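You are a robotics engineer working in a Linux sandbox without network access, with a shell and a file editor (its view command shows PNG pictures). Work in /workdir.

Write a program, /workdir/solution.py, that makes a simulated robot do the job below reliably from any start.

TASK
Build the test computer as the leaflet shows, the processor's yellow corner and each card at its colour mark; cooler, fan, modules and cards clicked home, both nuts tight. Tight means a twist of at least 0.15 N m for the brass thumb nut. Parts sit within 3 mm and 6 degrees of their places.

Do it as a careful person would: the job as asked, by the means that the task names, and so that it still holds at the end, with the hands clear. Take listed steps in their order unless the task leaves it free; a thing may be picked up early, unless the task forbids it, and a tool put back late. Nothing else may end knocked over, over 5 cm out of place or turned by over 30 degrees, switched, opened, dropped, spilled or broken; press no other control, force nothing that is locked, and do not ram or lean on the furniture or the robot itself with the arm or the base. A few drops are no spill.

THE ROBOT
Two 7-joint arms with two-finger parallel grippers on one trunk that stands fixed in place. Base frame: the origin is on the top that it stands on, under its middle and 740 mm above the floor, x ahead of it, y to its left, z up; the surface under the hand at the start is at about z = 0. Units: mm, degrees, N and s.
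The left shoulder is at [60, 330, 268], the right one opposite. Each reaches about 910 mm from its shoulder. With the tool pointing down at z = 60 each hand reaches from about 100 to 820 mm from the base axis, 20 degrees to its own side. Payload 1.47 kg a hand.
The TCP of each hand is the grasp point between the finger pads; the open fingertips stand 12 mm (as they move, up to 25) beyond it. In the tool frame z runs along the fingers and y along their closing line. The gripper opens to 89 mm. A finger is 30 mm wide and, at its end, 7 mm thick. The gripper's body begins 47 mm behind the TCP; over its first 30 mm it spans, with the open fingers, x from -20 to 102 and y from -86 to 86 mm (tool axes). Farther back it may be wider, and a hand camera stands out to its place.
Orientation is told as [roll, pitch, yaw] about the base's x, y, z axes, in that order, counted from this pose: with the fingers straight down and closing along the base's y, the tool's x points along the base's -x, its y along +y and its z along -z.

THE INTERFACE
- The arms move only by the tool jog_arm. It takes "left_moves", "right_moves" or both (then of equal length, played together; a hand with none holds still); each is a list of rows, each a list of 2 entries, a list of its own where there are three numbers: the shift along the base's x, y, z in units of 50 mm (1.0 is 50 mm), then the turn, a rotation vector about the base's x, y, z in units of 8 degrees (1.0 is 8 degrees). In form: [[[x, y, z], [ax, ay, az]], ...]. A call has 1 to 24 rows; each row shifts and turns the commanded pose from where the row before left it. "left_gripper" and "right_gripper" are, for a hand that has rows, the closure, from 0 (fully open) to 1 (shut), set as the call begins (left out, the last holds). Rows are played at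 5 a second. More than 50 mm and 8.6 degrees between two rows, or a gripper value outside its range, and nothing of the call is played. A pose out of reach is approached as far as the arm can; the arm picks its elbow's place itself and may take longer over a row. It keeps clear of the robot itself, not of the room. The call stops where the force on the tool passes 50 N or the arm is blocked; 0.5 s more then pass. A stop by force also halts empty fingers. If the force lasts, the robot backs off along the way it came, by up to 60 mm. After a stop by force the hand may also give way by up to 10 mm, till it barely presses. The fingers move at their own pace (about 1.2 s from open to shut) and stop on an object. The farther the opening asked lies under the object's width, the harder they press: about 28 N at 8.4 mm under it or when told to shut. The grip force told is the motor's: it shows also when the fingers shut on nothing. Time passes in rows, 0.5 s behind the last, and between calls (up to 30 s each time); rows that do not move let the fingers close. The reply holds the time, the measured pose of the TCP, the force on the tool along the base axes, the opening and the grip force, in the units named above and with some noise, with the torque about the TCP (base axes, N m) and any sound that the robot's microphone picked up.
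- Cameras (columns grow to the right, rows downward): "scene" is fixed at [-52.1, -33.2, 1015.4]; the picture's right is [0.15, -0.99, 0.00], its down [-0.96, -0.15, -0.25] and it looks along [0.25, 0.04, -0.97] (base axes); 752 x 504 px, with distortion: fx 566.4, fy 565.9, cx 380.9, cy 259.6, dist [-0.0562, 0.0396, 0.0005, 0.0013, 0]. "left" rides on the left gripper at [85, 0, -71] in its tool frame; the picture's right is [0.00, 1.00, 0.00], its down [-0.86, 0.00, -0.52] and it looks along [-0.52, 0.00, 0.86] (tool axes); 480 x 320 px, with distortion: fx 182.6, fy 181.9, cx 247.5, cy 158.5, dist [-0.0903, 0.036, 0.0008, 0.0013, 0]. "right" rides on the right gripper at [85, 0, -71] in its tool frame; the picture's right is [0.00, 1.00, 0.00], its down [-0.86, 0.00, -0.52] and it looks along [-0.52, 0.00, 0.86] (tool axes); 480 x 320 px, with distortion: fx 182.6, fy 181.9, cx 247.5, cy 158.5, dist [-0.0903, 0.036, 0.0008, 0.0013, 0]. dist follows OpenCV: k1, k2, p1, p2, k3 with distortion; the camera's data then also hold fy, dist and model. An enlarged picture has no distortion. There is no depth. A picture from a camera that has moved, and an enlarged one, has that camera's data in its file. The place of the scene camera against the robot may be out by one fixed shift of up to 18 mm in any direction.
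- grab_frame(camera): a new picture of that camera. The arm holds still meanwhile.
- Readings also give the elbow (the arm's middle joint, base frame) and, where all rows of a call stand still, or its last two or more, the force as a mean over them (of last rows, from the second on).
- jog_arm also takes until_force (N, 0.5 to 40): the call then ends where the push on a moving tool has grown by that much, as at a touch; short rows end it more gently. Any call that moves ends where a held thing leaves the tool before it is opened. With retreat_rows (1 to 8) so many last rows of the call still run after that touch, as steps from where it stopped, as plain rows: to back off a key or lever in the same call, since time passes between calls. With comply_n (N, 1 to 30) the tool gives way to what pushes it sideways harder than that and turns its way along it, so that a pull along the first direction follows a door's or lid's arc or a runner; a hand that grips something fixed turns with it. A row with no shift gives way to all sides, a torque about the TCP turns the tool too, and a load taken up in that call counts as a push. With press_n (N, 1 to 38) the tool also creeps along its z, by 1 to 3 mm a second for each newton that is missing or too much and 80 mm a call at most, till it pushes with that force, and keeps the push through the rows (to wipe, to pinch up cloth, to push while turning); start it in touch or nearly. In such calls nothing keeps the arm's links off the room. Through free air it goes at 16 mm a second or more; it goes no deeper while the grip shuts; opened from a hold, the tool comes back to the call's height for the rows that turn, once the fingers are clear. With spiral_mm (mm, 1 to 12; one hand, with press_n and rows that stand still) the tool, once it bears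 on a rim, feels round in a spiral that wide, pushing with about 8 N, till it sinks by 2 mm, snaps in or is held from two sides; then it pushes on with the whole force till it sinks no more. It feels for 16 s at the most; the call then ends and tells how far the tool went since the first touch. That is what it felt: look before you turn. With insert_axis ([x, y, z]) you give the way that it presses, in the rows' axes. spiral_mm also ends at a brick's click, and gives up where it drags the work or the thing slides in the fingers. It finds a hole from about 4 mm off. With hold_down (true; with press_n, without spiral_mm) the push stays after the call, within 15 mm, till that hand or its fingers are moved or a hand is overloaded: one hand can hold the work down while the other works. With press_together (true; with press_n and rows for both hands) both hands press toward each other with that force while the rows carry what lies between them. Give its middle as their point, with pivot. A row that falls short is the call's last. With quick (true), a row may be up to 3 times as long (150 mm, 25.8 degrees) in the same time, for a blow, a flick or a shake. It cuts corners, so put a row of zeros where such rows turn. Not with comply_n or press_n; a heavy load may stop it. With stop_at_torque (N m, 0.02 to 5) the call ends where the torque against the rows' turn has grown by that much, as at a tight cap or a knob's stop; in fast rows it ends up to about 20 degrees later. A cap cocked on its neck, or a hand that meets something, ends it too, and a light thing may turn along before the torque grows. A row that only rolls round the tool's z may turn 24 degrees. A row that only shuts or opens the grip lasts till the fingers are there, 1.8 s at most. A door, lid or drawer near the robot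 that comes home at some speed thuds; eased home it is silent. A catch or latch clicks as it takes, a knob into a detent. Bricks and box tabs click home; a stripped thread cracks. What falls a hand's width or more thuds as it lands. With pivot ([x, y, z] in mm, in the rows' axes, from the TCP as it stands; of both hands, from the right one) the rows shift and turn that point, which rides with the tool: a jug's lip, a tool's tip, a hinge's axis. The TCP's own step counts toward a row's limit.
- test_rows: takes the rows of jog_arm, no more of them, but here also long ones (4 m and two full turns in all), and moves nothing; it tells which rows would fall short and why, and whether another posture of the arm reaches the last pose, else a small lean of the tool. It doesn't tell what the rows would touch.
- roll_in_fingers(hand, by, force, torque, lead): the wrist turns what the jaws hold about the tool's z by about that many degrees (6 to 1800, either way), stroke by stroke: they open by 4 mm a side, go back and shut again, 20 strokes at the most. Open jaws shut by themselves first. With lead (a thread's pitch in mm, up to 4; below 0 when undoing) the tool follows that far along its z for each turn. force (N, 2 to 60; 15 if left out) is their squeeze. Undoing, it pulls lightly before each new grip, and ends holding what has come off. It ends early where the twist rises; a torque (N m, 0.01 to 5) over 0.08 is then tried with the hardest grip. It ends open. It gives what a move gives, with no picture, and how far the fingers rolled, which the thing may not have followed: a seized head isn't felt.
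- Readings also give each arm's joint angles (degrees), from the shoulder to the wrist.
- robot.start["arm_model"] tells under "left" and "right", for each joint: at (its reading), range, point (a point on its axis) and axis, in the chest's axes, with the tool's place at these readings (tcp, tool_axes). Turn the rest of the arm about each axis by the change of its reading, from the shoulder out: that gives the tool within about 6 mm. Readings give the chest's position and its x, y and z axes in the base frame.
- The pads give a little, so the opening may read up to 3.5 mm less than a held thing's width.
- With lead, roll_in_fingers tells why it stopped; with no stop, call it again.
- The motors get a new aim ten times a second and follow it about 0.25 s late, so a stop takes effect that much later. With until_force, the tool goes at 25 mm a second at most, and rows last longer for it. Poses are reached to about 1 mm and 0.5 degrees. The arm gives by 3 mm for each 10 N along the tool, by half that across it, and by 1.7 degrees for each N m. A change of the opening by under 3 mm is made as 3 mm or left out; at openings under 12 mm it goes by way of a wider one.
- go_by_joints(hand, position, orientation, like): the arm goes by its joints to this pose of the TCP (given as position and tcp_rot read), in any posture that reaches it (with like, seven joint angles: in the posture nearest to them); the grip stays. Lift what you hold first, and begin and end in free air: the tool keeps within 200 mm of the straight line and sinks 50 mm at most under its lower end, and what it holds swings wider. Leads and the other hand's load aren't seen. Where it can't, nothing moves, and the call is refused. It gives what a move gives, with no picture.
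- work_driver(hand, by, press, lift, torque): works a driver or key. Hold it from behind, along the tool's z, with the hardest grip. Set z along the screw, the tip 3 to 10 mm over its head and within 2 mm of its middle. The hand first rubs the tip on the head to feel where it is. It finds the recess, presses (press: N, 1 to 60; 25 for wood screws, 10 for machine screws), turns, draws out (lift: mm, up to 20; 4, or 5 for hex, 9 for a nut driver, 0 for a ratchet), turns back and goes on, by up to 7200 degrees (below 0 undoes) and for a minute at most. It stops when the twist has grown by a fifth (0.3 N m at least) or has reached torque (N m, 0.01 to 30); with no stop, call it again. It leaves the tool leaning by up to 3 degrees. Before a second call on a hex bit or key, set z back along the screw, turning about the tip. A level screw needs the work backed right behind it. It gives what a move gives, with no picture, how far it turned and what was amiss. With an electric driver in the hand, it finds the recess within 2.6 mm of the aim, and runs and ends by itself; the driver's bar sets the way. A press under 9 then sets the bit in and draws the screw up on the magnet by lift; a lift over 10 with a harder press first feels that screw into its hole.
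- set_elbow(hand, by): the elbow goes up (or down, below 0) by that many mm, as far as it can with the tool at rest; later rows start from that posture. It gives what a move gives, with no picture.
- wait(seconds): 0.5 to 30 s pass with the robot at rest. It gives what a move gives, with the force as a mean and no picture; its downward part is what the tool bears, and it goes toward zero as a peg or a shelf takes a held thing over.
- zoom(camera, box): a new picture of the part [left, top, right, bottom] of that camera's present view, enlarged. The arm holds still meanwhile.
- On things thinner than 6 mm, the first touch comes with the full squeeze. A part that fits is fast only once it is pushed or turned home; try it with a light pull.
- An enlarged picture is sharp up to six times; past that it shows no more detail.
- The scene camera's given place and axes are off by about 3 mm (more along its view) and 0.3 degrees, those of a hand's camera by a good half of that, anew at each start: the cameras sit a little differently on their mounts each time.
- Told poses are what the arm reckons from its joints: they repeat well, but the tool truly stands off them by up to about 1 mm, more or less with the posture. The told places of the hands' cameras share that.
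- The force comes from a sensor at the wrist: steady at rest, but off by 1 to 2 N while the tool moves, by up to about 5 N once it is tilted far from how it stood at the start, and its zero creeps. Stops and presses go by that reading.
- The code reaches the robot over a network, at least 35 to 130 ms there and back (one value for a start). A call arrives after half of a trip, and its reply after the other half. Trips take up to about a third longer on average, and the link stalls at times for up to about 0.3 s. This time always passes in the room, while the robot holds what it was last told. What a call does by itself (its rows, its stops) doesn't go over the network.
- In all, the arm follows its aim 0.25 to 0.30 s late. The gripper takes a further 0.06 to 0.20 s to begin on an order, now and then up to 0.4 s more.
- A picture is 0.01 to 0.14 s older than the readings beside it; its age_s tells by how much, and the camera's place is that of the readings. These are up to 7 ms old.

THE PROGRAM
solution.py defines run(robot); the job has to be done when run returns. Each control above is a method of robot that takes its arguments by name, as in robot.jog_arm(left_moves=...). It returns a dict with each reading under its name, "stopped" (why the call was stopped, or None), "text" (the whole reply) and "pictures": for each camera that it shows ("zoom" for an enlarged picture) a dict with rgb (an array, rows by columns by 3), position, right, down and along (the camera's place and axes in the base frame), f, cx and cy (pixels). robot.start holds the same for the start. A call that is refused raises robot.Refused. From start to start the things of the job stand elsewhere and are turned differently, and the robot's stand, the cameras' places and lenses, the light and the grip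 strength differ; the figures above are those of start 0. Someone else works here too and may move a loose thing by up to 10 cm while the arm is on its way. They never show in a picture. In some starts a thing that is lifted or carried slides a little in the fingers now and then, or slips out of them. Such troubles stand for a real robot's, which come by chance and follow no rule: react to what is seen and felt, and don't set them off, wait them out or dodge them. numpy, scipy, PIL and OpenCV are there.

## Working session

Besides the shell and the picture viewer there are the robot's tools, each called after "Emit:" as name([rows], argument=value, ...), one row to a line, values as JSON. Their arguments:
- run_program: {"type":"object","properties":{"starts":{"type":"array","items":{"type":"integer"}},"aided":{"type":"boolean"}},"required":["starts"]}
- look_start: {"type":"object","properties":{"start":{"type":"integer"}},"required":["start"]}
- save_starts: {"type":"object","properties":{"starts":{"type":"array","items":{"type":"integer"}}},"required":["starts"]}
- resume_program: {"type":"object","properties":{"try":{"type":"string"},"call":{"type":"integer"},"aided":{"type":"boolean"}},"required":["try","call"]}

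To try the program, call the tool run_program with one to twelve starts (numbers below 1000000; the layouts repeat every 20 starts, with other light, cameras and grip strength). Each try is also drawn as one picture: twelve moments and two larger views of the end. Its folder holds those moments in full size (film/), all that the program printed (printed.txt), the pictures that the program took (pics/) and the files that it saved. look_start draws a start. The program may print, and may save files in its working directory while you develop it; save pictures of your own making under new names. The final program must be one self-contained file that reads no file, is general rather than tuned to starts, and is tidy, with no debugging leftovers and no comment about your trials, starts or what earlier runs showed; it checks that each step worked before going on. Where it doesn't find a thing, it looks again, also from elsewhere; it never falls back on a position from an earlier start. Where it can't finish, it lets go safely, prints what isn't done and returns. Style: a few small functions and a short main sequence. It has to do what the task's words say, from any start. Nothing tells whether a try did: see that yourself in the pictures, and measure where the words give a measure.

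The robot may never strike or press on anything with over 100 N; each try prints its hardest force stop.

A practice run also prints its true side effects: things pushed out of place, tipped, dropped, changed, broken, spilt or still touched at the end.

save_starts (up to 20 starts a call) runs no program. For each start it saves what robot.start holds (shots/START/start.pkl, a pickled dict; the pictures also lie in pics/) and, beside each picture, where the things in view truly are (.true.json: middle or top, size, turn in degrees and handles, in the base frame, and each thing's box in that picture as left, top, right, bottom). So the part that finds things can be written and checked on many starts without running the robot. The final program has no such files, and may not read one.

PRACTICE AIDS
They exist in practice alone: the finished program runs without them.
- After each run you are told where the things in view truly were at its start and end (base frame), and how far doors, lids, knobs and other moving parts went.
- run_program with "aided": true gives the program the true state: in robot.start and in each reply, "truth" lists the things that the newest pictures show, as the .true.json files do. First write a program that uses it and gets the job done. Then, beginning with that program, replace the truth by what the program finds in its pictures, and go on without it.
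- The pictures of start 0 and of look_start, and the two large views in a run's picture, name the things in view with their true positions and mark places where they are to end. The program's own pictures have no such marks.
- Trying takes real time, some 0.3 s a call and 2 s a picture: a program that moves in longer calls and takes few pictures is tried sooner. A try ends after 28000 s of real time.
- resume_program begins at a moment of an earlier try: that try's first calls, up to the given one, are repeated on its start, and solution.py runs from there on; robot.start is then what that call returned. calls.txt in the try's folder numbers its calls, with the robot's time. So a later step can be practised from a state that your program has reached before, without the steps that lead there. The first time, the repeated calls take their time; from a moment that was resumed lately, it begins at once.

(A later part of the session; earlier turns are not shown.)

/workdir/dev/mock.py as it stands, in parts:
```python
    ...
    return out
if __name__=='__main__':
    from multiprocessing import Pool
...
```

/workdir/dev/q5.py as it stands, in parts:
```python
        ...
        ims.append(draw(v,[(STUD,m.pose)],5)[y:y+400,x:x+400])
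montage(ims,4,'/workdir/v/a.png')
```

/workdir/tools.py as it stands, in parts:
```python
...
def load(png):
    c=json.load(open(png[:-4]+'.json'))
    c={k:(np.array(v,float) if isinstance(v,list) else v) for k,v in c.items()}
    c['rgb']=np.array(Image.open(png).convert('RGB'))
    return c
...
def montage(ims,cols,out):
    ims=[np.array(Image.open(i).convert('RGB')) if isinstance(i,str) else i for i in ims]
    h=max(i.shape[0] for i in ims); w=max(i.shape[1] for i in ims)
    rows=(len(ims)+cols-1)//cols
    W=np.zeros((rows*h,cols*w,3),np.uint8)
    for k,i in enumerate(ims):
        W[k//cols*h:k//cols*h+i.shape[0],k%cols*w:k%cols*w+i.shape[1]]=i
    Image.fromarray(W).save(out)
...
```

Emit:
run_program(starts=[200,201,202,203,204,205,206,207,208,209,210,211])

```text
start 200: the program ran to its end; ended at 1592 s after 780 calls; force stops 0; side effects: none; picture: runs/052_start200/film.png
truly, at the start (base frame, mm): test computer chassis middle [233.0, 53.0, 59.0], turned 180.0 degrees; processor middle [225.0, -195.0, 22.0], turned -90.0 degrees; clamp bar middle [264.0, 233.0, 23.0], turned -8.0 degrees; processor cooler middle [152.0, -102.0, 23.0], turned 177.0 degrees; cooler fan middle [266.0, -109.0, 6.0], turned 81.0 degrees; regulator module middle [293.0, -320.0, 33.0], turned -90.0 degrees; memory module middle [170.0, -220.0, 28.0], turned -90.0 degrees; memory module middle [138.0, -220.0, 28.0], turned -90.0 degrees; video card middle [283.0, 368.0, 52.0], turned -98.0 degrees; sound card middle [277.0, 324.0, 52.0], turned -98.0 degrees; modem card middle [271.0, 279.0, 52.0], turned -98.0 degrees; brass thumb nut middle [262.0, -365.0, 10.0], turned 131.0 degrees; computer leaflet middle [520.0, 29.0, 133.0], turned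 -90.0 degrees; chip holder middle [235.0, -255.0, 14.0], turned -90.0 degrees; card holder middle [276.0, 302.0, 14.0], turned -98.0 degrees
truly, at the end (base frame, mm): test computer chassis middle [233.0, 53.0, 59.0], turned 180.0 degrees; clamp bar middle [281.0, -38.0, 102.0], turned 180.0 degrees; processor cooler middle [177.0, 29.0, 42.0], turned 180.0 degrees; cooler fan middle [177.0, 29.0, 65.0], turned -90.0 degrees; regulator module middle [115.0, 29.0, 39.0], turned 180.0 degrees; memory module middle [164.0, 116.0, 32.0], turned 180.0 degrees; memory module middle [164.0, 140.0, 33.0], turned 180.0 degrees; video card middle [322.0, 26.0, 59.0], turned 180.0 degrees; sound card middle [281.0, 26.0, 59.0], turned 180.0 degrees; modem card middle [241.0, 26.0, 59.0], turned 180.0 degrees; brass thumb nut middle [209.0, -37.0, 113.0], turned -116.0 degrees; brass thumb nut middle [353.0, -38.0, 113.0], turned -48.0 degrees
The computer is built.

start 201: the program ran to its end; ended at 1767 s after 894 calls; force stops 0; side effects: none; picture: runs/052_start201/film.png
truly, at the start (base frame, mm): test computer chassis middle [226.0, 115.0, 59.0], turned 2.0 degrees; processor middle [275.0, -145.0, 22.0], turned -90.0 degrees; clamp bar middle [241.0, 287.0, 23.0], turned -11.0 degrees; processor cooler middle [347.0, -160.0, 35.0], turned -90.0 degrees; cooler fan middle [266.0, -64.0, 6.0], turned -158.0 degrees; regulator module middle [343.0, -270.0, 33.0], turned -90.0 degrees; memory module middle [220.0, -170.0, 28.0], turned -90.0 degrees; memory module middle [188.0, -170.0, 28.0], turned -90.0 degrees; video card middle [267.0, 422.0, 52.0], turned -101.0 degrees; sound card middle [259.0, 377.0, 52.0], turned -101.0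 degrees; modem card middle [251.0, 333.0, 52.0], turned -101.0 degrees; brass thumb nut middle [302.0, -312.0, 10.0], turned 16.0 degrees; brass thumb nut middle [253.0, -277.0, 18.0], turned 90.0 degrees; computer leaflet middle [566.0, 62.0, 133.0], turned -87.0 degrees; chip holder middle [285.0, -205.0, 14.0], turned -90.0 degrees; card holder middle [257.0, 355.0, 14.0], turned -101.0 degrees
truly, at the end (base frame, mm): test computer chassis middle [226.0, 115.0, 59.0], turned 2.0 degrees; processor middle [281.0, 142.0, 26.0], turned 3.0 degrees; clamp bar middle [174.0, 203.0, 102.0], turned 2.0 degrees; processor cooler middle [281.0, 142.0, 42.0], turned 2.0 degrees; cooler fan middle [281.0, 142.0, 65.0], turned -88.0 degrees; regulator module middle [343.0, 145.0, 39.0], turned 2.0 degrees; memory module middle [298.0, 56.0, 33.0], turned 2.0 degrees; memory module middle [299.0, 32.0, 33.0], turned -178.0 degrees; video card middle [136.0, 138.0, 59.0], turned 2.0 degrees; sound card middle [177.0, 140.0, 60.0], turned 2.0 degrees; modem card middle [217.0, 142.0, 60.0], turned 2.0 degrees; brass thumb nut middle [246.0, 207.0, 113.0], turned -83.0 degrees; brass thumb nut middle [102.0, 201.0, 113.0], turned -163.0 degrees
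nut: the right hand was held up
nut: it found no way there; nothing moved
nut: it found no way there; nothing moved
nut: it found no way there; nothing moved
nut: it found no way there; nothing moved
The computer is built.

start 202: the program ran to its end; ended at 1432 s after 734 calls; force stops 0; side effects: none; picture: runs/052_start202/film.png
truly, at the start (base frame, mm): test computer chassis middle [333.0, 66.0, 59.0], turned -179.0 degrees; processor middle [324.0, -219.0, 22.0], turned -91.0 degrees; clamp bar middle [347.0, 232.0, 23.0], turned -10.0 degrees; processor cooler middle [312.0, -102.0, 23.0], turned -22.0 degrees; cooler fan middle [323.0, -291.0, 20.0], turned -91.0 degrees; regulator module middle [390.0, -345.0, 33.0], turned -91.0 degrees; memory module middle [268.0, -243.0, 28.0], turned -91.0 degrees; memory module middle [236.0, -243.0, 28.0], turned -91.0 degrees; video card middle [371.0, 366.0, 52.0], turned -100.0 degrees; sound card middle [363.0, 322.0, 52.0], turned -100.0 degrees; modem card middle [355.0, 278.0, 52.0], turned -100.0 degrees; brass thumb nut middle [244.0, -350.0, 18.0], turned 89.0 degrees; brass thumb nut middle [300.0, -351.0, 18.0], turned 89.0 degrees; chip holder middle [333.0, -279.0, 14.0], turned -91.0 degrees; card holder middle [362.0, 300.0, 14.0], turned -100.0 degrees; computer leaflet middle [629.0, -109.0, 133.0], turned -88.0 degrees
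truly, at the end (base frame, mm): test computer chassis middle [333.0, 65.0, 59.0], turned -180.0 degrees; processor middle [277.0, 40.0, 26.0], turned -179.0 degrees; clamp bar middle [382.0, -25.0, 102.0], turned -179.0 degrees; processor cooler middle [277.0, 40.0, 42.0], turned -180.0 degrees; cooler fan middle [277.0, 40.0, 65.0], turned -180.0 degrees; regulator module middle [215.0, 39.0, 40.0], turned -180.0 degrees; memory module middle [263.0, 126.0, 32.0], turned -180.0 degrees; memory module middle [263.0, 150.0, 32.0], turned 0.0 degrees; video card middle [422.0, 39.0, 59.0], turned -180.0 degrees; sound card middle [381.0, 38.0, 59.0], turned -180.0 degrees; modem card middle [341.0, 38.0, 59.0], turned -180.0 degrees; brass thumb nut middle [310.0, -26.0, 113.0], turned -88.0 degrees; brass thumb nut middle [454.0, -25.0, 113.0], turned -166.0 degrees
memory module: the left hand met something
The computer is built.

start 203: the program ran to its end; ended at 1427 s after 721 calls; force stops 0; side effects: none; picture: runs/052_start203/film.png
truly, at the start (base frame, mm): test computer chassis middle [267.0, 17.0, 59.0], turned 156.0 degrees; processor middle [333.0, -198.0, 22.0], turned -87.0 degrees; clamp bar middle [325.0, 250.0, 23.0], turned -22.0 degrees; processor cooler middle [406.0, -210.0, 35.0], turned -87.0 degrees; cooler fan middle [336.0, -270.0, 20.0], turned -87.0 degrees; regulator module middle [407.0, -320.0, 33.0], turned -87.0 degrees; memory module middle [279.0, -226.0, 28.0], turned -87.0 degrees; memory module middle [247.0, -227.0, 28.0], turned -87.0 degrees; video card middle [376.0, 377.0, 52.0], turned -112.0 degrees; sound card middle [359.0, 335.0, 52.0], turned -112.0 degrees; modem card middle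 [342.0, 293.0, 52.0], turned -112.0 degrees; brass thumb nut middle [363.0, -362.0, 10.0], turned -175.0 degrees; brass thumb nut middle [296.0, -333.0, 18.0], turned -97.0 degrees; computer leaflet middle [610.0, 13.0, 133.0], turned -88.0 degrees; chip holder middle [346.0, -258.0, 14.0], turned -87.0 degrees; card holder middle [353.0, 314.0, 14.0], turned -112.0 degrees
truly, at the end (base frame, mm): test computer chassis middle [266.0, 17.0, 59.0], turned 156.0 degrees; processor middle [204.0, 17.0, 26.0], turned 156.0 degrees; clamp bar middle [274.0, -85.0, 102.0], turned 157.0 degrees; processor cooler middle [204.0, 17.0, 42.0], turned -24.0 degrees; cooler fan middle [204.0, 17.0, 65.0], turned 156.0 degrees; regulator module middle [147.0, 41.0, 39.0], turned 156.0 degrees; memory module middle [227.0, 102.0, 33.0], turned 156.0 degrees; memory module middle [236.0, 124.0, 33.0], turned -24.0 degrees; video card middle [336.0, -43.0, 60.0], turned 156.0 degrees; sound card middle [299.0, -27.0, 59.0], turned 156.0 degrees; modem card middle [262.0, -10.0, 59.0], turned 156.0 degrees; brass thumb nut middle [207.0, -56.0, 113.0], turned -145.0 degrees; brass thumb nut middle [339.0, -114.0, 113.0], turned 49.0 degrees
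The computer is built.

start 204: the program ran to its end; ended at 1616 s after 781 calls; force stops 0; side effects: none; picture: runs/052_start204/film.png
truly, at the start (base frame, mm): test computer chassis middle [232.0, 54.0, 59.0], turned -171.0 degrees; processor middle [319.0, -198.0, 22.0], turned -90.0 degrees; clamp bar middle [367.0, 224.0, 23.0], turned 2.0 degrees; processor cooler middle [400.0, -144.0, 28.0], turned -78.0 degrees; cooler fan middle [320.0, -270.0, 20.0], turned -90.0 degrees; regulator module middle [388.0, -323.0, 33.0], turned -90.0 degrees; memory module middle [264.0, -223.0, 28.0], turned -90.0 degrees; memory module middle [232.0, -223.0, 28.0], turned -90.0 degrees; video card middle [363.0, 361.0, 52.0], turned -88.0 degrees; sound card middle [365.0, 316.0, 52.0], turned -88.0 degrees; modem card middle [366.0, 271.0, 52.0], turned -88.0 degrees; brass thumb nut middle [206.0, -325.0, 11.0], turned -93.0 degrees; brass thumb nut middle [298.0, -330.0, 18.0], turned 90.0 degrees; computer leaflet middle [627.0, 48.0, 133.0], turned -88.0 degrees; card holder middle [368.0, 294.0, 14.0], turned -88.0 degrees; chip holder middle [330.0, -258.0, 14.0], turned -90.0 degrees
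truly, at the end (base frame, mm): test computer chassis middle [232.0, 54.0, 59.0], turned -171.0 degrees; processor middle [181.0, 20.0, 26.0], turned -170.0 degrees; clamp bar middle [294.0, -28.0, 102.0], turned -171.0 degrees; processor cooler middle [181.0, 20.0, 42.0], turned 9.0 degrees; cooler fan middle [181.0, 20.0, 65.0], turned -171.0 degrees; regulator module middle [119.0, 11.0, 39.0], turned -171.0 degrees; memory module middle [153.0, 104.0, 32.0], turned -171.0 degrees; memory module middle [149.0, 128.0, 32.0], turned -171.0 degrees; video card middle [324.0, 42.0, 59.0], turned -171.0 degrees; sound card middle [284.0, 35.0, 59.0], turned -171.0 degrees; modem card middle [244.0, 29.0, 59.0], turned -171.0 degrees; brass thumb nut middle [223.0, -39.0, 113.0], turned 15.0 degrees; brass thumb nut middle [365.0, -16.0, 113.0], turned 146.0 degrees
The computer is built.

start 205: the program ran to its end; ended at 493 s after 588 calls; force stops 0; side effects: none; picture: runs/052_start205/film.png
truly, at the start (base frame, mm): test computer chassis middle [292.0, 73.0, 59.0], turned -88.0 degrees; processor middle [275.0, -145.0, 22.0], turned -90.0 degrees; clamp bar middle [313.0, 280.0, 23.0], turned -1.0 degrees; processor cooler middle [347.0, -160.0, 35.0], turned -90.0 degrees; cooler fan middle [275.0, -217.0, 20.0], turned -90.0 degrees; regulator module middle [343.0, -270.0, 33.0], turned -90.0 degrees; memory module middle [220.0, -170.0, 28.0], turned -90.0 degrees; memory module middle [188.0, -170.0, 28.0], turned -90.0 degrees; video card middle [315.0, 416.0, 52.0], turned -91.0 degrees; sound card middle [314.0, 371.0, 52.0], turned -91.0 degrees; modem card middle [314.0, 326.0, 52.0], turned -91.0 degrees; brass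 thumb nut middle [166.0, -312.0, 11.0], turned 140.0 degrees; brass thumb nut middle [253.0, -277.0, 18.0], turned 90.0 degrees; computer leaflet middle [572.0, 146.0, 133.0], turned -90.0 degrees; chip holder middle [285.0, -205.0, 14.0], turned -90.0 degrees; card holder middle [317.0, 350.0, 14.0], turned -91.0 degrees
truly, at the end (base frame, mm): test computer chassis middle [292.0, 73.0, 59.0], turned -88.0 degrees; processor middle [361.0, -400.0, 2.0], turned 179.0 degrees; clamp bar middle [313.0, 280.0, 23.0], turned -1.0 degrees; processor cooler middle [347.0, -160.0, 35.0], turned -90.0 degrees; cooler fan middle [275.0, -217.0, 20.0], turned -90.0 degrees; regulator module middle [343.0, -270.0, 33.0], turned -90.0 degrees; memory module middle [220.0, -170.0, 28.0], turned -90.0 degrees; memory module middle [188.0, -170.0, 28.0], turned -90.0 degrees; video card middle [315.0, 416.0, 52.0], turned -91.0 degrees; sound card middle [314.0, 371.0, 52.0], turned -91.0 degrees; modem card middle [314.0, 326.0, 52.0], turned -91.0 degrees; brass thumb nut middle [166.0, -312.0, 11.0], turned 140.0 degrees; brass thumb nut middle [253.0, -277.0, 18.0], turned 90.0 degrees
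processor: it is not where it was
processor: the chassis is not where it was
processor: the chassis is not where it was
processor: the chassis is not where it was
processor: the chassis is not where it was
processor: the chassis is not where it was
processor: the chassis is not where it was
processor: the chassis is not where it was
processor: the chassis is not where it was
processor: the chassis is not where it was
processor: the chassis is not where it was
processor: the chassis is not where it was
processor: the chassis is not where it was
processor: the chassis is not where it was
processor: the chassis is not where it was
processor: the chassis is not where it was
processor: the right hand met something
processor: the chassis is not where it was
processor: the chassis is not where it was
processor: the chassis is not where it was
Not done: processor, cooler, fan, regulator, memory module, memory module, card, card, card, clamp bar, nut, nut

start 206: the program ran to its end; ended at 1387 s after 713 calls; force stops 0; side effects: none; picture: runs/052_start206/film.png
truly, at the start (base frame, mm): test computer chassis middle [206.0, 74.0, 59.0], turned -89.0 degrees; processor middle [279.0, -158.0, 22.0], turned -92.0 degrees; clamp bar middle [313.0, 276.0, 23.0], turned -3.0 degrees; processor cooler middle [350.0, -176.0, 35.0], turned -92.0 degrees; cooler fan middle [276.0, -230.0, 20.0], turned -92.0 degrees; regulator module middle [342.0, -286.0, 33.0], turned -92.0 degrees; memory module middle [222.0, -181.0, 28.0], turned -92.0 degrees; memory module middle [190.0, -180.0, 28.0], turned -92.0 degrees; video card middle [322.0, 413.0, 52.0], turned -93.0 degrees; sound card middle [319.0, 368.0, 52.0], turned -93.0 degrees; modem card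 middle [317.0, 323.0, 52.0], turned -93.0 degrees; brass thumb nut middle [196.0, -287.0, 18.0], turned 88.0 degrees; brass thumb nut middle [252.0, -289.0, 18.0], turned 88.0 degrees; computer leaflet middle [572.0, 55.0, 133.0], turned -93.0 degrees; chip holder middle [286.0, -218.0, 14.0], turned -92.0 degrees; card holder middle [321.0, 346.0, 14.0], turned -93.0 degrees
truly, at the end (base frame, mm): test computer chassis middle [204.0, 76.0, 59.0], turned -88.0 degrees; processor middle [231.0, 21.0, 26.0], turned -88.0 degrees; clamp bar middle [293.0, 127.0, 102.0], turned -88.0 degrees; processor cooler middle [231.0, 21.0, 42.0], turned -88.0 degrees; cooler fan middle [231.0, 21.0, 65.0], turned -88.0 degrees; regulator module middle [233.0, -41.0, 39.0], turned -88.0 degrees; memory module middle [144.0, 3.0, 32.0], turned -88.0 degrees; memory module middle [120.0, 3.0, 32.0], turned -88.0 degrees; video card middle [227.0, 166.0, 59.0], turned -88.0 degrees; sound card middle [229.0, 125.0, 59.0], turned -88.0 degrees; modem card middle [230.0, 84.0, 59.0], turned -88.0 degrees; brass thumb nut middle [295.0, 55.0, 113.0], turned 180.0 degrees; brass thumb nut middle [290.0, 199.0, 113.0], turned 95.0 degrees
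The computer is built.

start 207: the program ran to its end; ended at 1362 s after 707 calls; force stops 0; side effects: none; picture: runs/052_start207/film.png
truly, at the start (base frame, mm): test computer chassis middle [199.0, 128.0, 59.0], turned -179.0 degrees; processor middle [282.0, -102.0, 22.0], turned -87.0 degrees; clamp bar middle [244.0, 320.0, 23.0], turned -4.0 degrees; processor cooler middle [354.0, -113.0, 35.0], turned -87.0 degrees; cooler fan middle [285.0, -174.0, 20.0], turned -87.0 degrees; regulator module middle [356.0, -223.0, 33.0], turned -87.0 degrees; memory module middle [227.0, -129.0, 28.0], turned -87.0 degrees; memory module middle [196.0, -131.0, 28.0], turned -87.0 degrees; video card middle [254.0, 457.0, 52.0], turned -94.0 degrees; sound card middle [251.0, 412.0, 52.0], turned -94.0 degrees; modem card middle [248.0, 367.0, 52.0], turned -94.0 degrees; brass thumb nut middle [210.0, -237.0, 18.0], turned 93.0 degrees; brass thumb nut middle [274.0, -247.0, 18.0], turned 36.0 degrees; chip holder middle [295.0, -161.0, 14.0], turned -87.0 degrees; computer leaflet middle [566.0, 136.0, 133.0], turned -87.0 degrees; card holder middle [252.0, 390.0, 14.0], turned -94.0 degrees
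truly, at the end (base frame, mm): test computer chassis middle [199.0, 128.0, 59.0], turned -179.0 degrees; processor middle [143.0, 102.0, 26.0], turned -179.0 degrees; clamp bar middle [249.0, 38.0, 102.0], turned -179.0 degrees; processor cooler middle [143.0, 102.0, 42.0], turned -179.0 degrees; cooler fan middle [143.0, 102.0, 65.0], turned -179.0 degrees; regulator module middle [81.0, 101.0, 39.0], turned -179.0 degrees; memory module middle [127.0, 189.0, 33.0], turned -179.0 degrees; memory module middle [127.0, 213.0, 33.0], turned -179.0 degrees; video card middle [288.0, 104.0, 59.0], turned -179.0 degrees; sound card middle [247.0, 102.0, 59.0], turned -179.0 degrees; modem card middle [207.0, 101.0, 59.0], turned -179.0 degrees; brass thumb nut middle [176.0, 37.0, 113.0], turned 51.0 degrees; brass thumb nut middle [320.0, 40.0, 113.0], turned 100.0 degrees
The computer is built.

start 208: the program ran to its end; ended at 8640 s after 2651 calls; force stops 0; side effects: none; picture: runs/052_start208/film.png
truly, at the start (base frame, mm): test computer chassis middle [194.0, 29.0, 59.0], turned -87.0 degrees; processor middle [232.0, -196.0, 22.0], turned -90.0 degrees; clamp bar middle [222.0, 221.0, 23.0], turned -2.0 degrees; processor cooler middle [304.0, -211.0, 35.0], turned -90.0 degrees; cooler fan middle [233.0, -268.0, 20.0], turned -90.0 degrees; regulator module middle [301.0, -321.0, 33.0], turned -90.0 degrees; memory module middle [177.0, -221.0, 28.0], turned -90.0 degrees; memory module middle [145.0, -222.0, 28.0], turned -90.0 degrees; video card middle [228.0, 358.0, 52.0], turned -92.0 degrees; sound card middle [226.0, 313.0, 52.0], turned -92.0 degrees; modem card middle [224.0, 268.0, 52.0], turned -92.0 degrees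; brass thumb nut middle [320.0, -359.0, 11.0], turned 11.0 degrees; brass thumb nut middle [233.0, -336.0, 18.0], turned 127.0 degrees; computer leaflet middle [518.0, 34.0, 133.0], turned -89.0 degrees; chip holder middle [243.0, -256.0, 14.0], turned -90.0 degrees; card holder middle [228.0, 291.0, 14.0], turned -92.0 degrees
truly, at the end (base frame, mm): test computer chassis middle [193.0, 29.0, 59.0], turned -87.0 degrees; processor middle [221.0, -26.0, 26.0], turned -88.0 degrees; clamp bar middle [222.0, 221.0, 23.0], turned -2.0 degrees; processor cooler middle [355.0, 82.0, 22.0], turned -134.0 degrees; cooler fan middle [349.0, 88.0, 44.0], turned -98.0 degrees; regulator module middle [301.0, -320.0, 33.0], turned -90.0 degrees; memory module middle [177.0, -221.0, 28.0], turned -90.0 degrees; memory module middle [145.0, -222.0, 28.0], turned -90.0 degrees; video card middle [228.0, 358.0, 52.0], turned -92.0 degrees; sound card middle [226.0, 313.0, 52.0], turned -92.0 degrees; modem card middle [224.0, 268.0, 52.0], turned -92.0 degrees; brass thumb nut middle [320.0, -359.0, 11.0], turned 11.0 degrees; brass thumb nut middle [233.0, -336.0, 18.0], turned 127.0 degrees
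fan: it did not go in
fan: it did not go in
fan: no hand can get at it
fan: it is not where it was
fan: it is not where it was
fan: it cannot be got into a good grip
fan: it is not where it was
fan: no hand can get at it
fan: it cannot be got into a good grip
fan: it is not where it was
fan: it is not where it was
fan: it cannot be got into a good grip
fan: the left hand met something
fan: it cannot be got into a good grip
fan: it cannot be got into a good grip
fan: the fingers missed it
fan: it is not where it was
fan: it is not where it was
fan: it cannot be got into a good grip
fan: it is not where it was
Not done: fan, regulator, memory module, memory module, card, card, card, clamp bar, nut, nut

start 209: the program ran to its end; ended at 3348 s after 1411 calls; force stops 0; side effects: none; picture: runs/052_start209/film.png
truly, at the start (base frame, mm): test computer chassis middle [241.0, -71.0, 59.0], turned 91.0 degrees; processor middle [332.0, -297.0, 22.0], turned -98.0 degrees; clamp bar middle [374.0, 134.0, 23.0], turned 7.0 degrees; processor cooler middle [401.0, -322.0, 35.0], turned -98.0 degrees; cooler fan middle [322.0, -368.0, 20.0], turned -98.0 degrees; regulator module middle [382.0, -430.0, 33.0], turned -98.0 degrees; memory module middle [274.0, -314.0, 28.0], turned -98.0 degrees; memory module middle [242.0, -310.0, 28.0], turned -98.0 degrees; video card middle [359.0, 270.0, 52.0], turned -83.0 degrees; sound card middle [364.0, 225.0, 52.0], turned -83.0 degrees; modem card middle [369.0, 181.0, 52.0], turned -83.0 degrees; brass thumb nut middle [421.0, -395.0, 18.0], turned 3.0 degrees; brass thumb nut middle [292.0, -425.0, 18.0], turned 82.0 degrees; chip holder middle [334.0, -358.0, 14.0], turned -98.0 degrees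; computer leaflet middle [613.0, -118.0, 133.0], turned -84.0 degrees; card holder middle [369.0, 204.0, 14.0], turned -83.0 degrees
truly, at the end (base frame, mm): test computer chassis middle [241.0, -71.0, 59.0], turned 91.0 degrees; processor middle [216.0, -15.0, 26.0], turned 91.0 degrees; clamp bar middle [374.0, 134.0, 23.0], turned 7.0 degrees; processor cooler middle [215.0, -15.0, 42.0], turned -89.0 degrees; cooler fan middle [215.0, -15.0, 65.0], turned 91.0 degrees; regulator module middle [214.0, 47.0, 39.0], turned 91.0 degrees; memory module middle [302.0, 0.0, 32.0], turned -89.0 degrees; memory module middle [397.0, 74.0, 2.0], turned 20.0 degrees; video card middle [359.0, 270.0, 52.0], turned -83.0 degrees; sound card middle [364.0, 225.0, 52.0], turned -83.0 degrees; modem card middle [369.0, 181.0, 52.0], turned -83.0 degrees; brass thumb nut middle [419.0, -393.0, 18.0], turned 3.0 degrees; brass thumb nut middle [290.0, -422.0, 18.0], turned 82.0 degrees
memory module: the left hand met something
memory module: it is not where it was
memory module: the fingers missed it
memory module: the fingers missed it
memory module: no hand can get at it
memory module: no hand can get at it
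memory module: the right arm has no free way
memory module: it cannot be got into a good grip
memory module: it is not where it was
memory module: the fingers missed it
memory module: the fingers missed it
memory module: the fingers missed it
memory module: the fingers missed it
memory module: the fingers missed it
memory module: the fingers missed it
memory module: the fingers missed it
memory module: the fingers missed it
memory module: the fingers missed it
memory module: the fingers missed it
memory module: the fingers missed it
Not done: memory module, card, card, card, clamp bar, nut, nut

start 210: the program ran to its end; ended at 1677 s after 811 calls; force stops 0; side effects: none; picture: runs/052_start210/film.png
truly, at the start (base frame, mm): test computer chassis middle [301.0, 25.0, 59.0], turned 167.0 degrees; processor middle [331.0, -190.0, 22.0], turned -94.0 degrees; clamp bar middle [354.0, 239.0, 23.0], turned -14.0 degrees; processor cooler middle [401.0, -211.0, 35.0], turned -94.0 degrees; cooler fan middle [325.0, -262.0, 20.0], turned -94.0 degrees; regulator module middle [389.0, -320.0, 33.0], turned -94.0 degrees; memory module middle [274.0, -211.0, 28.0], turned -94.0 degrees; memory module middle [242.0, -208.0, 28.0], turned -94.0 degrees; video card middle [386.0, 372.0, 52.0], turned -104.0 degrees; sound card middle [376.0, 329.0, 52.0], turned -104.0 degrees; modem card middle [365.0, 285.0, 52.0], turned -104.0 degrees; brass thumb nut middle [251.0, -372.0, 8.0], turned 72.0 degrees; brass thumb nut middle [187.0, -291.0, 8.0], turned 47.0 degrees; computer leaflet middle [617.0, 22.0, 133.0], turned -93.0 degrees; chip holder middle [336.0, -251.0, 14.0], turned -94.0 degrees; card holder middle [373.0, 307.0, 14.0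], turned -104.0 degrees
truly, at the end (base frame, mm): test computer chassis middle [301.0, 25.0, 59.0], turned 167.0 degrees; processor middle [240.0, 13.0, 26.0], turned 167.0 degrees; clamp bar middle [327.0, -74.0, 102.0], turned 167.0 degrees; processor cooler middle [240.0, 14.0, 42.0], turned 167.0 degrees; cooler fan middle [240.0, 14.0, 65.0], turned 167.0 degrees; regulator module middle [180.0, 27.0, 39.0], turned 167.0 degrees; memory module middle [247.0, 102.0, 33.0], turned 167.0 degrees; memory module middle [253.0, 125.0, 32.0], turned -13.0 degrees; video card middle [381.0, -22.0, 59.0], turned 167.0 degrees; sound card middle [341.0, -13.0, 60.0], turned 167.0 degrees; modem card middle [302.0, -3.0, 59.0], turned 167.0 degrees; brass thumb nut middle [397.0, -91.0, 113.0], turned -45.0 degrees; brass thumb nut middle [256.0, -58.0, 113.0], turned -81.0 degrees
The computer is built.

start 211: the program ran to its end; ended at 1530 s after 762 calls; force stops 0; side effects: none; picture: runs/052_start211/film.png
truly, at the start (base frame, mm): test computer chassis middle [343.0, 6.0, 59.0], turned -95.0 degrees; processor middle [325.0, -195.0, 22.0], turned -90.0 degrees; clamp bar middle [330.0, 242.0, 23.0], turned 13.0 degrees; processor cooler middle [397.0, -210.0, 35.0], turned -90.0 degrees; cooler fan middle [325.0, -267.0, 20.0], turned -90.0 degrees; regulator module middle [393.0, -320.0, 33.0], turned -90.0 degrees; memory module middle [270.0, -220.0, 28.0], turned -90.0 degrees; memory module middle [238.0, -220.0, 28.0], turned -90.0 degrees; video card middle [300.0, 376.0, 52.0], turned -77.0 degrees; sound card middle [310.0, 332.0, 52.0], turned -77.0 degrees; modem card middle [320.0, 288.0, 52.0], turned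 -77.0 degrees; brass thumb nut middle [303.0, -327.0, 18.0], turned 90.0 degrees; computer leaflet middle [618.0, 2.0, 133.0], turned -85.0 degrees; chip holder middle [335.0, -255.0, 14.0], turned -90.0 degrees
truly, at the end (base frame, mm): test computer chassis middle [341.0, 8.0, 59.0], turned -94.0 degrees; processor middle [362.0, -50.0, 26.0], turned -94.0 degrees; clamp bar middle [436.0, 49.0, 102.0], turned -94.0 degrees; processor cooler middle [362.0, -50.0, 42.0], turned -94.0 degrees; cooler fan middle [362.0, -50.0, 65.0], turned -4.0 degrees; regulator module middle [358.0, -112.0, 39.0], turned -94.0 degrees; memory module middle [274.0, -57.0, 32.0], turned -94.0 degrees; memory module middle [250.0, -56.0, 33.0], turned 86.0 degrees; video card middle [374.0, 94.0, 59.0], turned -94.0 degrees; sound card middle [371.0, 54.0, 59.0], turned -94.0 degrees; modem card middle [368.0, 13.0, 59.0], turned -94.0 degrees; brass thumb nut middle [440.0, 121.0, 113.0], turned -129.0 degrees; brass thumb nut middle [430.0, -23.0, 113.0], turned 77.0 degrees
fan: the fingers missed it
The computer is built.
```

```bash
cd /workdir; ls runs/052_start205 runs/052_start205/pics | head -30; sed -n 1,75p runs/052_start205/calls.txt | cut -c1-200
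```

```text
runs/052_start205:
calls.txt
film
film.png
pics
printed.txt
solution.py

runs/052_start205/pics:
000_left.json
000_left.png
000_right.json
000_right.png
000_scene.json
000_scene.png
001_zoom.json
001_zoom.png
002_zoom.json
002_zoom.png
003_zoom.json
003_zoom.png
004_zoom.json
004_zoom.png
012_zoom.json
012_zoom.png
013_zoom.json
013_zoom.png
014_zoom.json
014_zoom.png
015_zoom.json
1 0.1 s zoom
2 0.2 s zoom
3 0.5 s zoom
4 0.6 s zoom
5 2.6 s go_by_joints
6 4.0 s go_by_joints
7 6.1 s go_by_joints
8 8.6 s go_by_joints
9 11.1 s go_by_joints
10 11.2 s zoom
11 11.3 s zoom
12 12.7 s zoom
13 15.7 s zoom
14 18.5 s zoom
15 18.9 s zoom
16 19.0 s zoom
17 19.7 s zoom
18 19.9 s zoom
19 20.3 s zoom
20 20.5 s zoom
21 20.7 s zoom
22 21.0 s zoom
23 21.3 s zoom
24 21.6 s zoom
25 21.9 s zoom
26 22.2 s zoom
27 22.5 s zoom
28 32.1 s zoom
29 42.4 s zoom
30 42.4 s zoom
31 44.7 s go_by_joints
32 46.3 s go_by_joints
33 48.7 s jog_arm
34 48.8 s zoom
35 54.4 s jog_arm
36 54.5 s zoom
37 56.0 s wait
38 57.8 s jog_arm
39 59.6 s jog_arm
40 61.2 s jog_arm
41 62.3 s wait
42 63.1 s go_by_joints
43 64.7 s go_by_joints
44 66.2 s go_by_joints
45 66.3 s zoom
46 66.4 s zoom
47 66.5 s zoom
48 67.0 s zoom
49 67.4 s zoom
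50 67.8 s zoom
51 68.0 s zoom
52 68.4 s zoom
53 68.7 s zoom
54 69.0 s zoom
55 69.2 s zoom
56 69.5 s zoom
57 69.8 s zoom
58 70.2 s zoom
59 70.5 s zoom
60 70.9 s zoom
61 71.2 s zoom
62 71.4 s zoom
63 71.7 s zoom
64 71.8 s zoom
65 74.1 s go_by_joints
66 75.9 s go_by_joints
67 77.7 s jog_arm
68 77.8 s zoom
69 83.3 s jog_arm
70 83.4 s zoom
71 85.0 s jog_arm
72 86.5 s jog_arm
73 88.0 s jog_arm
74 90.8 s jog_arm
75 92.5 s jog_arm
```

View /workdir/runs/052_start205/film.png

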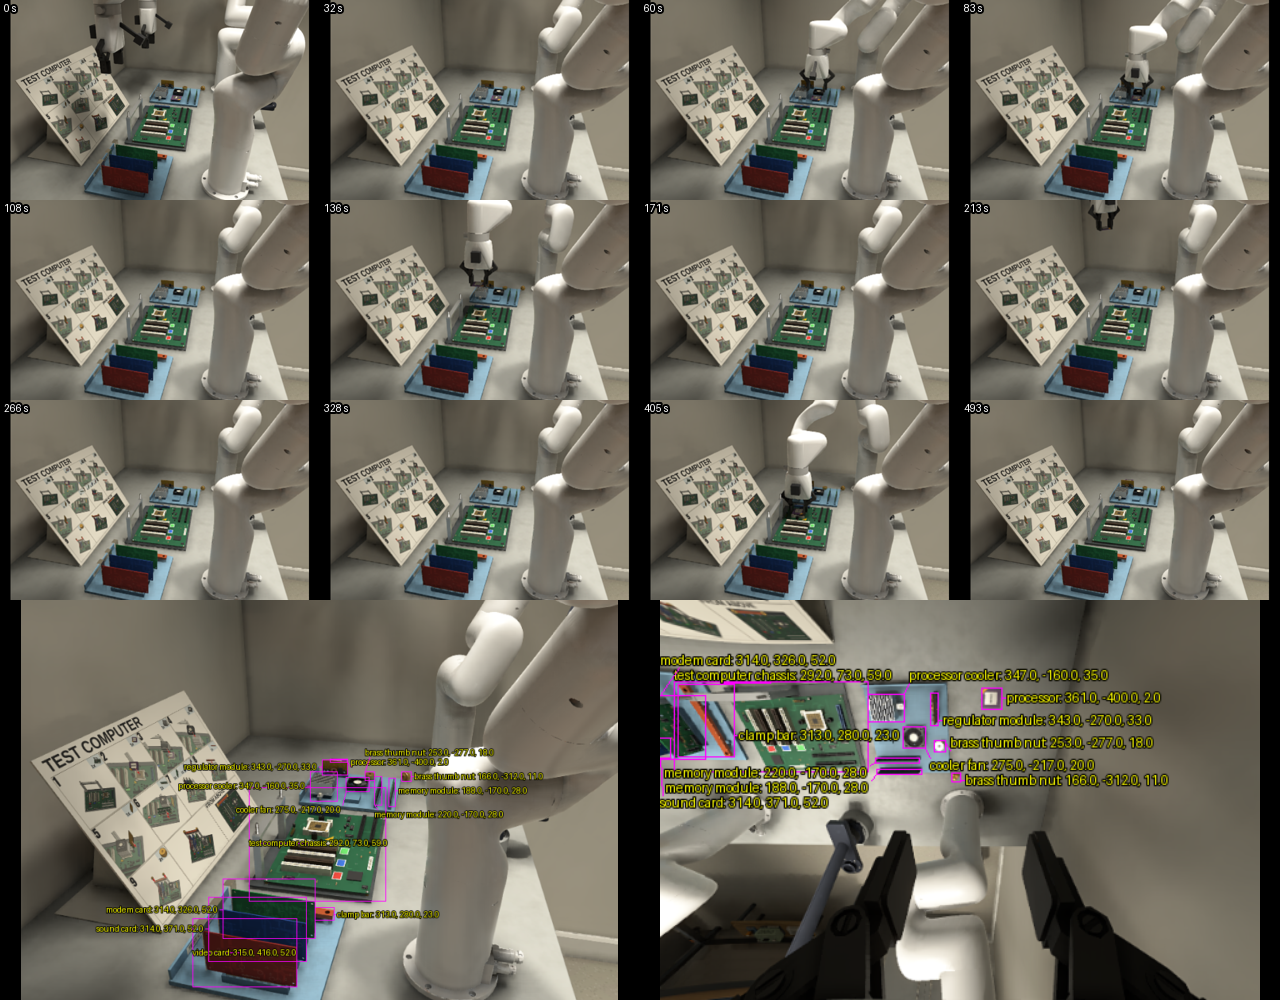

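```bash
cd /workdir; sed -n 75,135p runs/052_start205/calls.txt | awk '{printf "%s:%s ", $1,$4}'; echo; ls runs/052_start205/pics | grep png | sed -n 20,70p | tr '\n' ' '; cat runs/052_start205/pics/012_zoom.json; cat tools.py | head -60; cat dev/dv.py
```

```text
75:jog_arm 76:jog_arm 77:go_by_joints 78:go_by_joints 79:jog_arm 80:zoom 81:jog_arm 82:zoom 83:wait 84:wait 85:go_by_joints 86:go_by_joints 87:go_by_joints 88:zoom 89:zoom 90:zoom 91:zoom 92:zoom 93:zoom 94:zoom 95:zoom 96:zoom 97:zoom 98:zoom 99:zoom 100:zoom 101:zoom 102:zoom 103:zoom 104:go_by_joints 105:go_by_joints 106:jog_arm 107:zoom 108:jog_arm 109:zoom 110:wait 111:wait 112:go_by_joints 113:go_by_joints 114:go_by_joints 115:zoom 116:zoom 117:zoom 118:zoom 119:zoom 120:zoom 121:zoom 122:zoom 123:zoom 124:zoom 125:zoom 126:zoom 127:zoom 128:zoom 129:zoom 130:zoom 131:go_by_joints 132:go_by_joints 133:jog_arm 134:zoom 135:jog_arm 
025_zoom.png 026_zoom.png 027_zoom.png 028_zoom.png 029_zoom.png 030_zoom.png 031_zoom.png 033_zoom.png 035_zoom.png 040_zoom.png 043_zoom.png 054_zoom.png 055_zoom.png 056_zoom.png 057_zoom.png 058_zoom.png 059_zoom.png 060_zoom.png 061_zoom.png 062_zoom.png 063_zoom.png 064_zoom.png 065_zoom.png 066_zoom.png 068_zoom.png 069_zoom.png 070_zoom.png 071_zoom.png 072_zoom.png 073_zoom.png 074_zoom.png 079_zoom.png 082_zoom.png 094_zoom.png 096_zoom.png 103_zoom.png 104_zoom.png 105_zoom.png 106_zoom.png 108_zoom.png 109_zoom.png 110_zoom.png 111_zoom.png 112_zoom.png 113_zoom.png 114_zoom.png 115_zoom.png 116_zoom.png 117_zoom.png 118_zoom.png 119_zoom.png {"position": [429.7, -350.4, 570.7], "right": [-0.0004, -1.0, -0.0034], "down": [-0.8578, -0.0014, 0.514], "along": [-0.514, 0.0032, -0.8578], "f": 288.8, "cx": 338.3, "cy": 258.9, "age_s": 0.033}import numpy as np, cv2, json,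 pickle, glob
from PIL import Image
def load(png):
    c=json.load(open(png[:-4]+'.json'))
    c={k:(np.array(v,float) if isinstance(v,list) else v) for k,v in c.items()}
    c['rgb']=np.array(Image.open(png).convert('RGB'))
    return c
def project(c,P):
    P=np.asarray(P,float)-c['position']
    z=P@c['along']; x=P@c['right']/z; y=P@c['down']/z
    if c.get('dist') is not None:
        k1,k2,p1,p2,k3=c['dist']; r=x*x+y*y; g=1+k1*r+k2*r*r+k3*r**3
        x,y=x*g+2*p1*x*y+p2*(r+2*x*x), y*g+p1*(r+2*y*y)+2*p2*x*y
    return np.stack([c['f']*x+c['cx'],c.get('fy',c['f'])*y+c['cy']],-1)
def ray(c,uv):
    uv=np.asarray(uv,float)
    x=(uv[...,0]-c['cx'])/c['f']; y=(uv[...,1]-c['cy'])/c.get('fy',c['f'])
    if c.get('dist') is not None:
        k1,k2,p1,p2,k3=c['dist']; x0,y0=x,y
        for _ in range(10):
            r=x*x+y*y; g=1+k1*r+k2*r*r+k3*r**3
            x,y=(x0-2*p1*x*y-p2*(r+2*x*x))/g,(y0-p1*(r+2*y*y)-2*p2*x*y)/g
    d=x[...,None]*c['right']+y[...,None]*c['down']+c['along']
    return d/np.linalg.norm(d,axis=-1,keepdims=True)
def plane_view(c,origin,ex,ey,xr,yr,res):
    xs=np.arange(xr[0],xr[1],res); ys=np.arange(yr[1],yr[0],-res)
    P=np.asarray(origin,float)+xs[None,:,None]*np.asarray(ex,float)+ys[:,None,None]*np.asarray(ey,float)
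    uv=project(c,P).astype(np.float32)
    return cv2.remap(c['rgb'],uv[...,0],uv[...,1],cv2.INTER_CUBIC)
def montage(ims,cols,out):
    ims=[np.array(Image.open(i).convert('RGB')) if isinstance(i,str) else i for i in ims]
    h=max(i.shape[0] for i in ims); w=max(i.shape[1] for i in ims)
    rows=(len(ims)+cols-1)//cols
    W=np.zeros((rows*h,cols*w,3),np.uint8)
    for k,i in enumerate(ims):
        W[k//cols*h:k//cols*h+i.shape[0],k%cols*w:k%cols*w+i.shape[1]]=i
    Image.fromarray(W).save(out)
def mosaic(S,M,origin,ex,ey,xr,yr,res,out=None,grid=10,view=None):
    """Best-resolution mosaic of a plane given in the frame M, with ticks."""
    xs=np.arange(xr[0],xr[1],res); ys=np.arange(yr[1],yr[0],-res)
    P=np.asarray(origin,float)+xs[None,:,None]*np.asarray(ex,float)+ys[:,None,None]*np.asarray(ey,float)
    P=P@M[:3,:3].T+M[:3,3]; n=M[:3,:3]@np.cross(ex,ey)
    best=np.full(P.shape[:2],-9.); im=np.zeros(P.shape[:2]+(3,),np.uint8)
    for c in S:
        if view is not None and c['v'] not in view: continue
        uv=project(c,P).astype(np.float32); d=c['position']-P; L=np.linalg.norm(d,axis=-1)
        sc=np.abs(d@n)/L+c['f']*1e-4
        h,w=c['rgb'].shape[:2]
        ok=(uv[...,0]>1)&(uv[...,0]<w-2)&(uv[...,1]>1)&(uv[...,1]<h-2)&(sc>best)&(d@c['along']<0)
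        if ok.any(): im[ok]=cv2.remap(c['rgb'],uv[...,0],uv[...,1],cv2.INTER_CUBIC)[ok]; best[ok]=sc[ok]
    if grid:
        for x in np.arange(np.ceil(xr[0]/grid)*grid,xr[1],grid):
            u=int(round((x-xr[0])/res))
            if u>=im.shape[1]: continue
            if (x/grid)%2==0: cv2.putText(im,'%g'%x,(u+2,12),0,0.4,(255,255,0),1)
            for y in np.arange(np.ceil(yr[0]/grid)*grid,yr[1],grid):
                v=int(round((yr[1]-y)/res)); cv2.drawMarker(im,(u,v),(255,0,255),cv2.MARKER_CROSS,3,1)
        for y in np.arange(np.ceil(yr[0]/grid)*grid,yr[1],grid):
            if (y/grid)%2==0: cv2.putText(im,'%g'%y,(1,int(round((yr[1]-y)/res))-2),0,0.4,(255,255,0),1)
    if out: Image.fromarray(im).save(out)
import sys,glob,pickle,time,json
sys.path[:0]=['/workdir']
exec(''.join(open(p).read() for p in sorted(glob.glob('/workdir/src/[a-z]_*.py'))))
from tools import montage
np.set_printoptions(precision=2,suppress=True,linewidth=170)
def camof(p):
    C=frame(p['position']); C[:3,:3]=np.c_[p['right'],p['down'],p['along']]; return C
def delta(A,B):
    D=inv(A)@B; return np.r_[D[:3,3],turn_between(np.eye(4),D)]
def draw(v,items,scale=2,solids=[]):
    im=cv2.resize(v.rgb.astype(np.uint8),None,fx=scale,fy=scale,interpolation=cv2.INTER_CUBIC)
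    for shape,pose in items:
        P,n,s=v.edges(shape,pose,solids)
        if not len(P): continue
        u=v.project(apply(pose,P)); m,f=v.nearest_edges(u,n,s,1.5)
        for a,mm,ff in zip(u,m,f):
            cv2.circle(im,tuple(np.round((a+.5)*scale-.5).astype(int).tolist()),1,(0,255,0) if ff and abs(mm)<.5 else (255,255,0) if ff and abs(mm)<1 else (255,0,255),-1)
    return im
def shape_of(n): return globals()[n]
def guess_of(f): return Guess(f['prior'],f['pivot'],f['doubt'])
def viewof(d): return View(d,d['camera'],d['hand'],d.get('grey',np.median(d['rgb'],(0,1))))
def fits(run): return pickle.load(open(glob.glob('/workdir/runs/%s/fits.pkl'%run)[0],'rb'))
class _R:
    class Refused(Exception): pass
def room_at(run,key):
    CP=pickle.load(open('/workdir/runs/%s/cp.pkl'%run,'rb'))[key]
    r=_R(); r.start=CP['start']; room=Room(r); nodes=room.things+room.arms
    for o,d in zip(nodes,CP['nodes']): vars(o).update(d)
    for t,b in zip(room.things,CP['bases']): t.base=None if b is None else nodes[b]
    vars(room).update(CP['room']); return room
def data(run): return pickle.load(open('/workdir/runs/%s/data.pkl'%run,'rb'))
NAMES={'processor':'processor','cooler':'processor cooler','fan':'cooler fan','regulator':'regulator module','memory module':'memory module','card':'card','clamp bar':'clamp bar','nut':'brass thumb nut','chassis':'test computer chassis','chip holder':'chip holder','card holder':'card holder'}
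EXTRA={5:[dict(name='brass thumb nut',centre=[166,-312,11],yaw=140,tilt=90)]}
def truth_of(layout):
    T={}
    for f in glob.glob('/workdir/shots/%d/pics/*.true.json'%layout):
        d=json.load(open(f)); d=d if isinstance(d,list) else d.get('things',d)
        for t in d: T[(t['name'],tuple(t['centre']))]=t
    return list(T.values())
```

```bash
cd /workdir; cat > dev/pz.py <<'E'
"""pz.py RUN call,call,... -> montage of the zoom pictures of these calls (or FROM-TO)"""
import sys,glob,cv2,numpy as np
sys.path[:0]=['/workdir']
from tools import *
def zooms(run):
    d=glob.glob('/workdir/runs/%s'%run)[0]
    calls=[int(l.split()[0]) for l in open(d+'/calls.txt') if l.split()[3]=='zoom']
    pics=sorted(glob.glob(d+'/pics/*_zoom.png'),key=lambda p:int(p.split('/')[-1].split('_')[0]))
    return dict(zip(calls,pics)),len(calls),len(pics)
if __name__=='__main__':
    Z,a,b=zooms(sys.argv[1]); print(a,b); want=[]
    for t in sys.argv[2].split(','):
        if '-' in t: lo,hi=map(int,t.split('-')); want+=[c for c in Z if lo<=c<=hi]
        else: want.append(int(t))
    ims=[]
    for c in want[:20]:
        im=load(Z[c])['rgb'].copy(); cv2.putText(im,str(c),(3,20),0,.7,(255,255,0),2); ims.append(im)
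    if len(ims)<=4: ims=[cv2.resize(im,None,fx=1.5,fy=1.5,interpolation=cv2.INTER_CUBIC) for im in ims]
    if len(ims)>9: ims=[cv2.resize(im,None,fx=.75,fy=.75,interpolation=cv2.INTER_AREA) for im in ims]
    montage(ims,2 if len(ims)<=4 else 3 if len(ims)<=9 else 4,'/workdir/v/a.png')
E
python3 dev/pz.py 052_start205 12,13,34,36,47,68,70,80,82
```

```text
379 379
```

View /workdir/v/a.png

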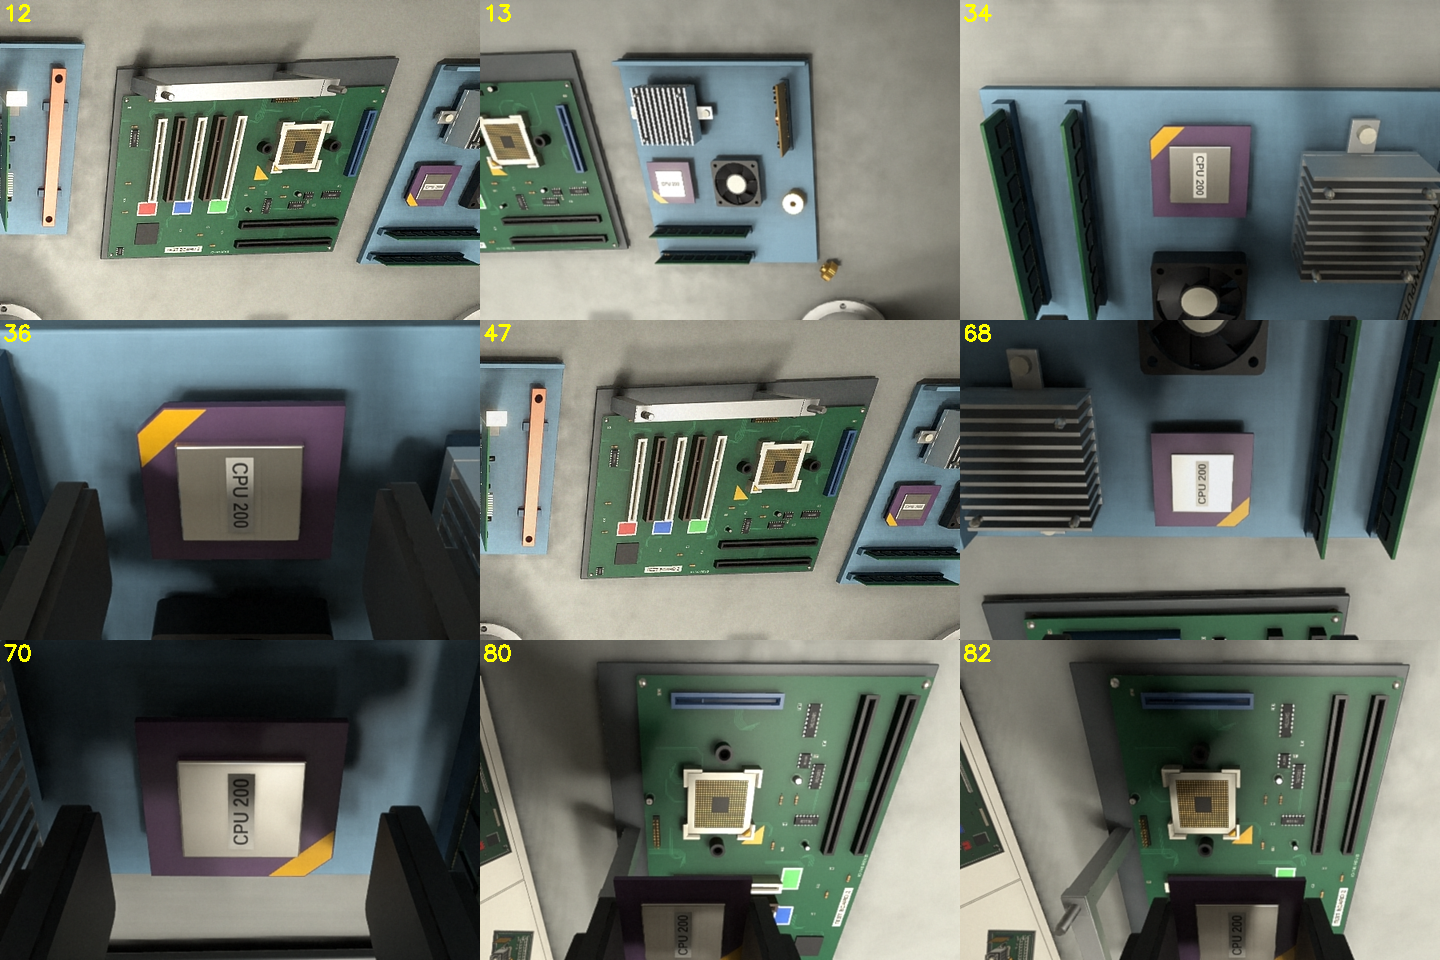

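Emit:
save_starts(starts=[205])

```text
shots/205: start.pkl, pics/000_scene.true.json, pics/000_right.true.json, pics/000_left.true.json
```

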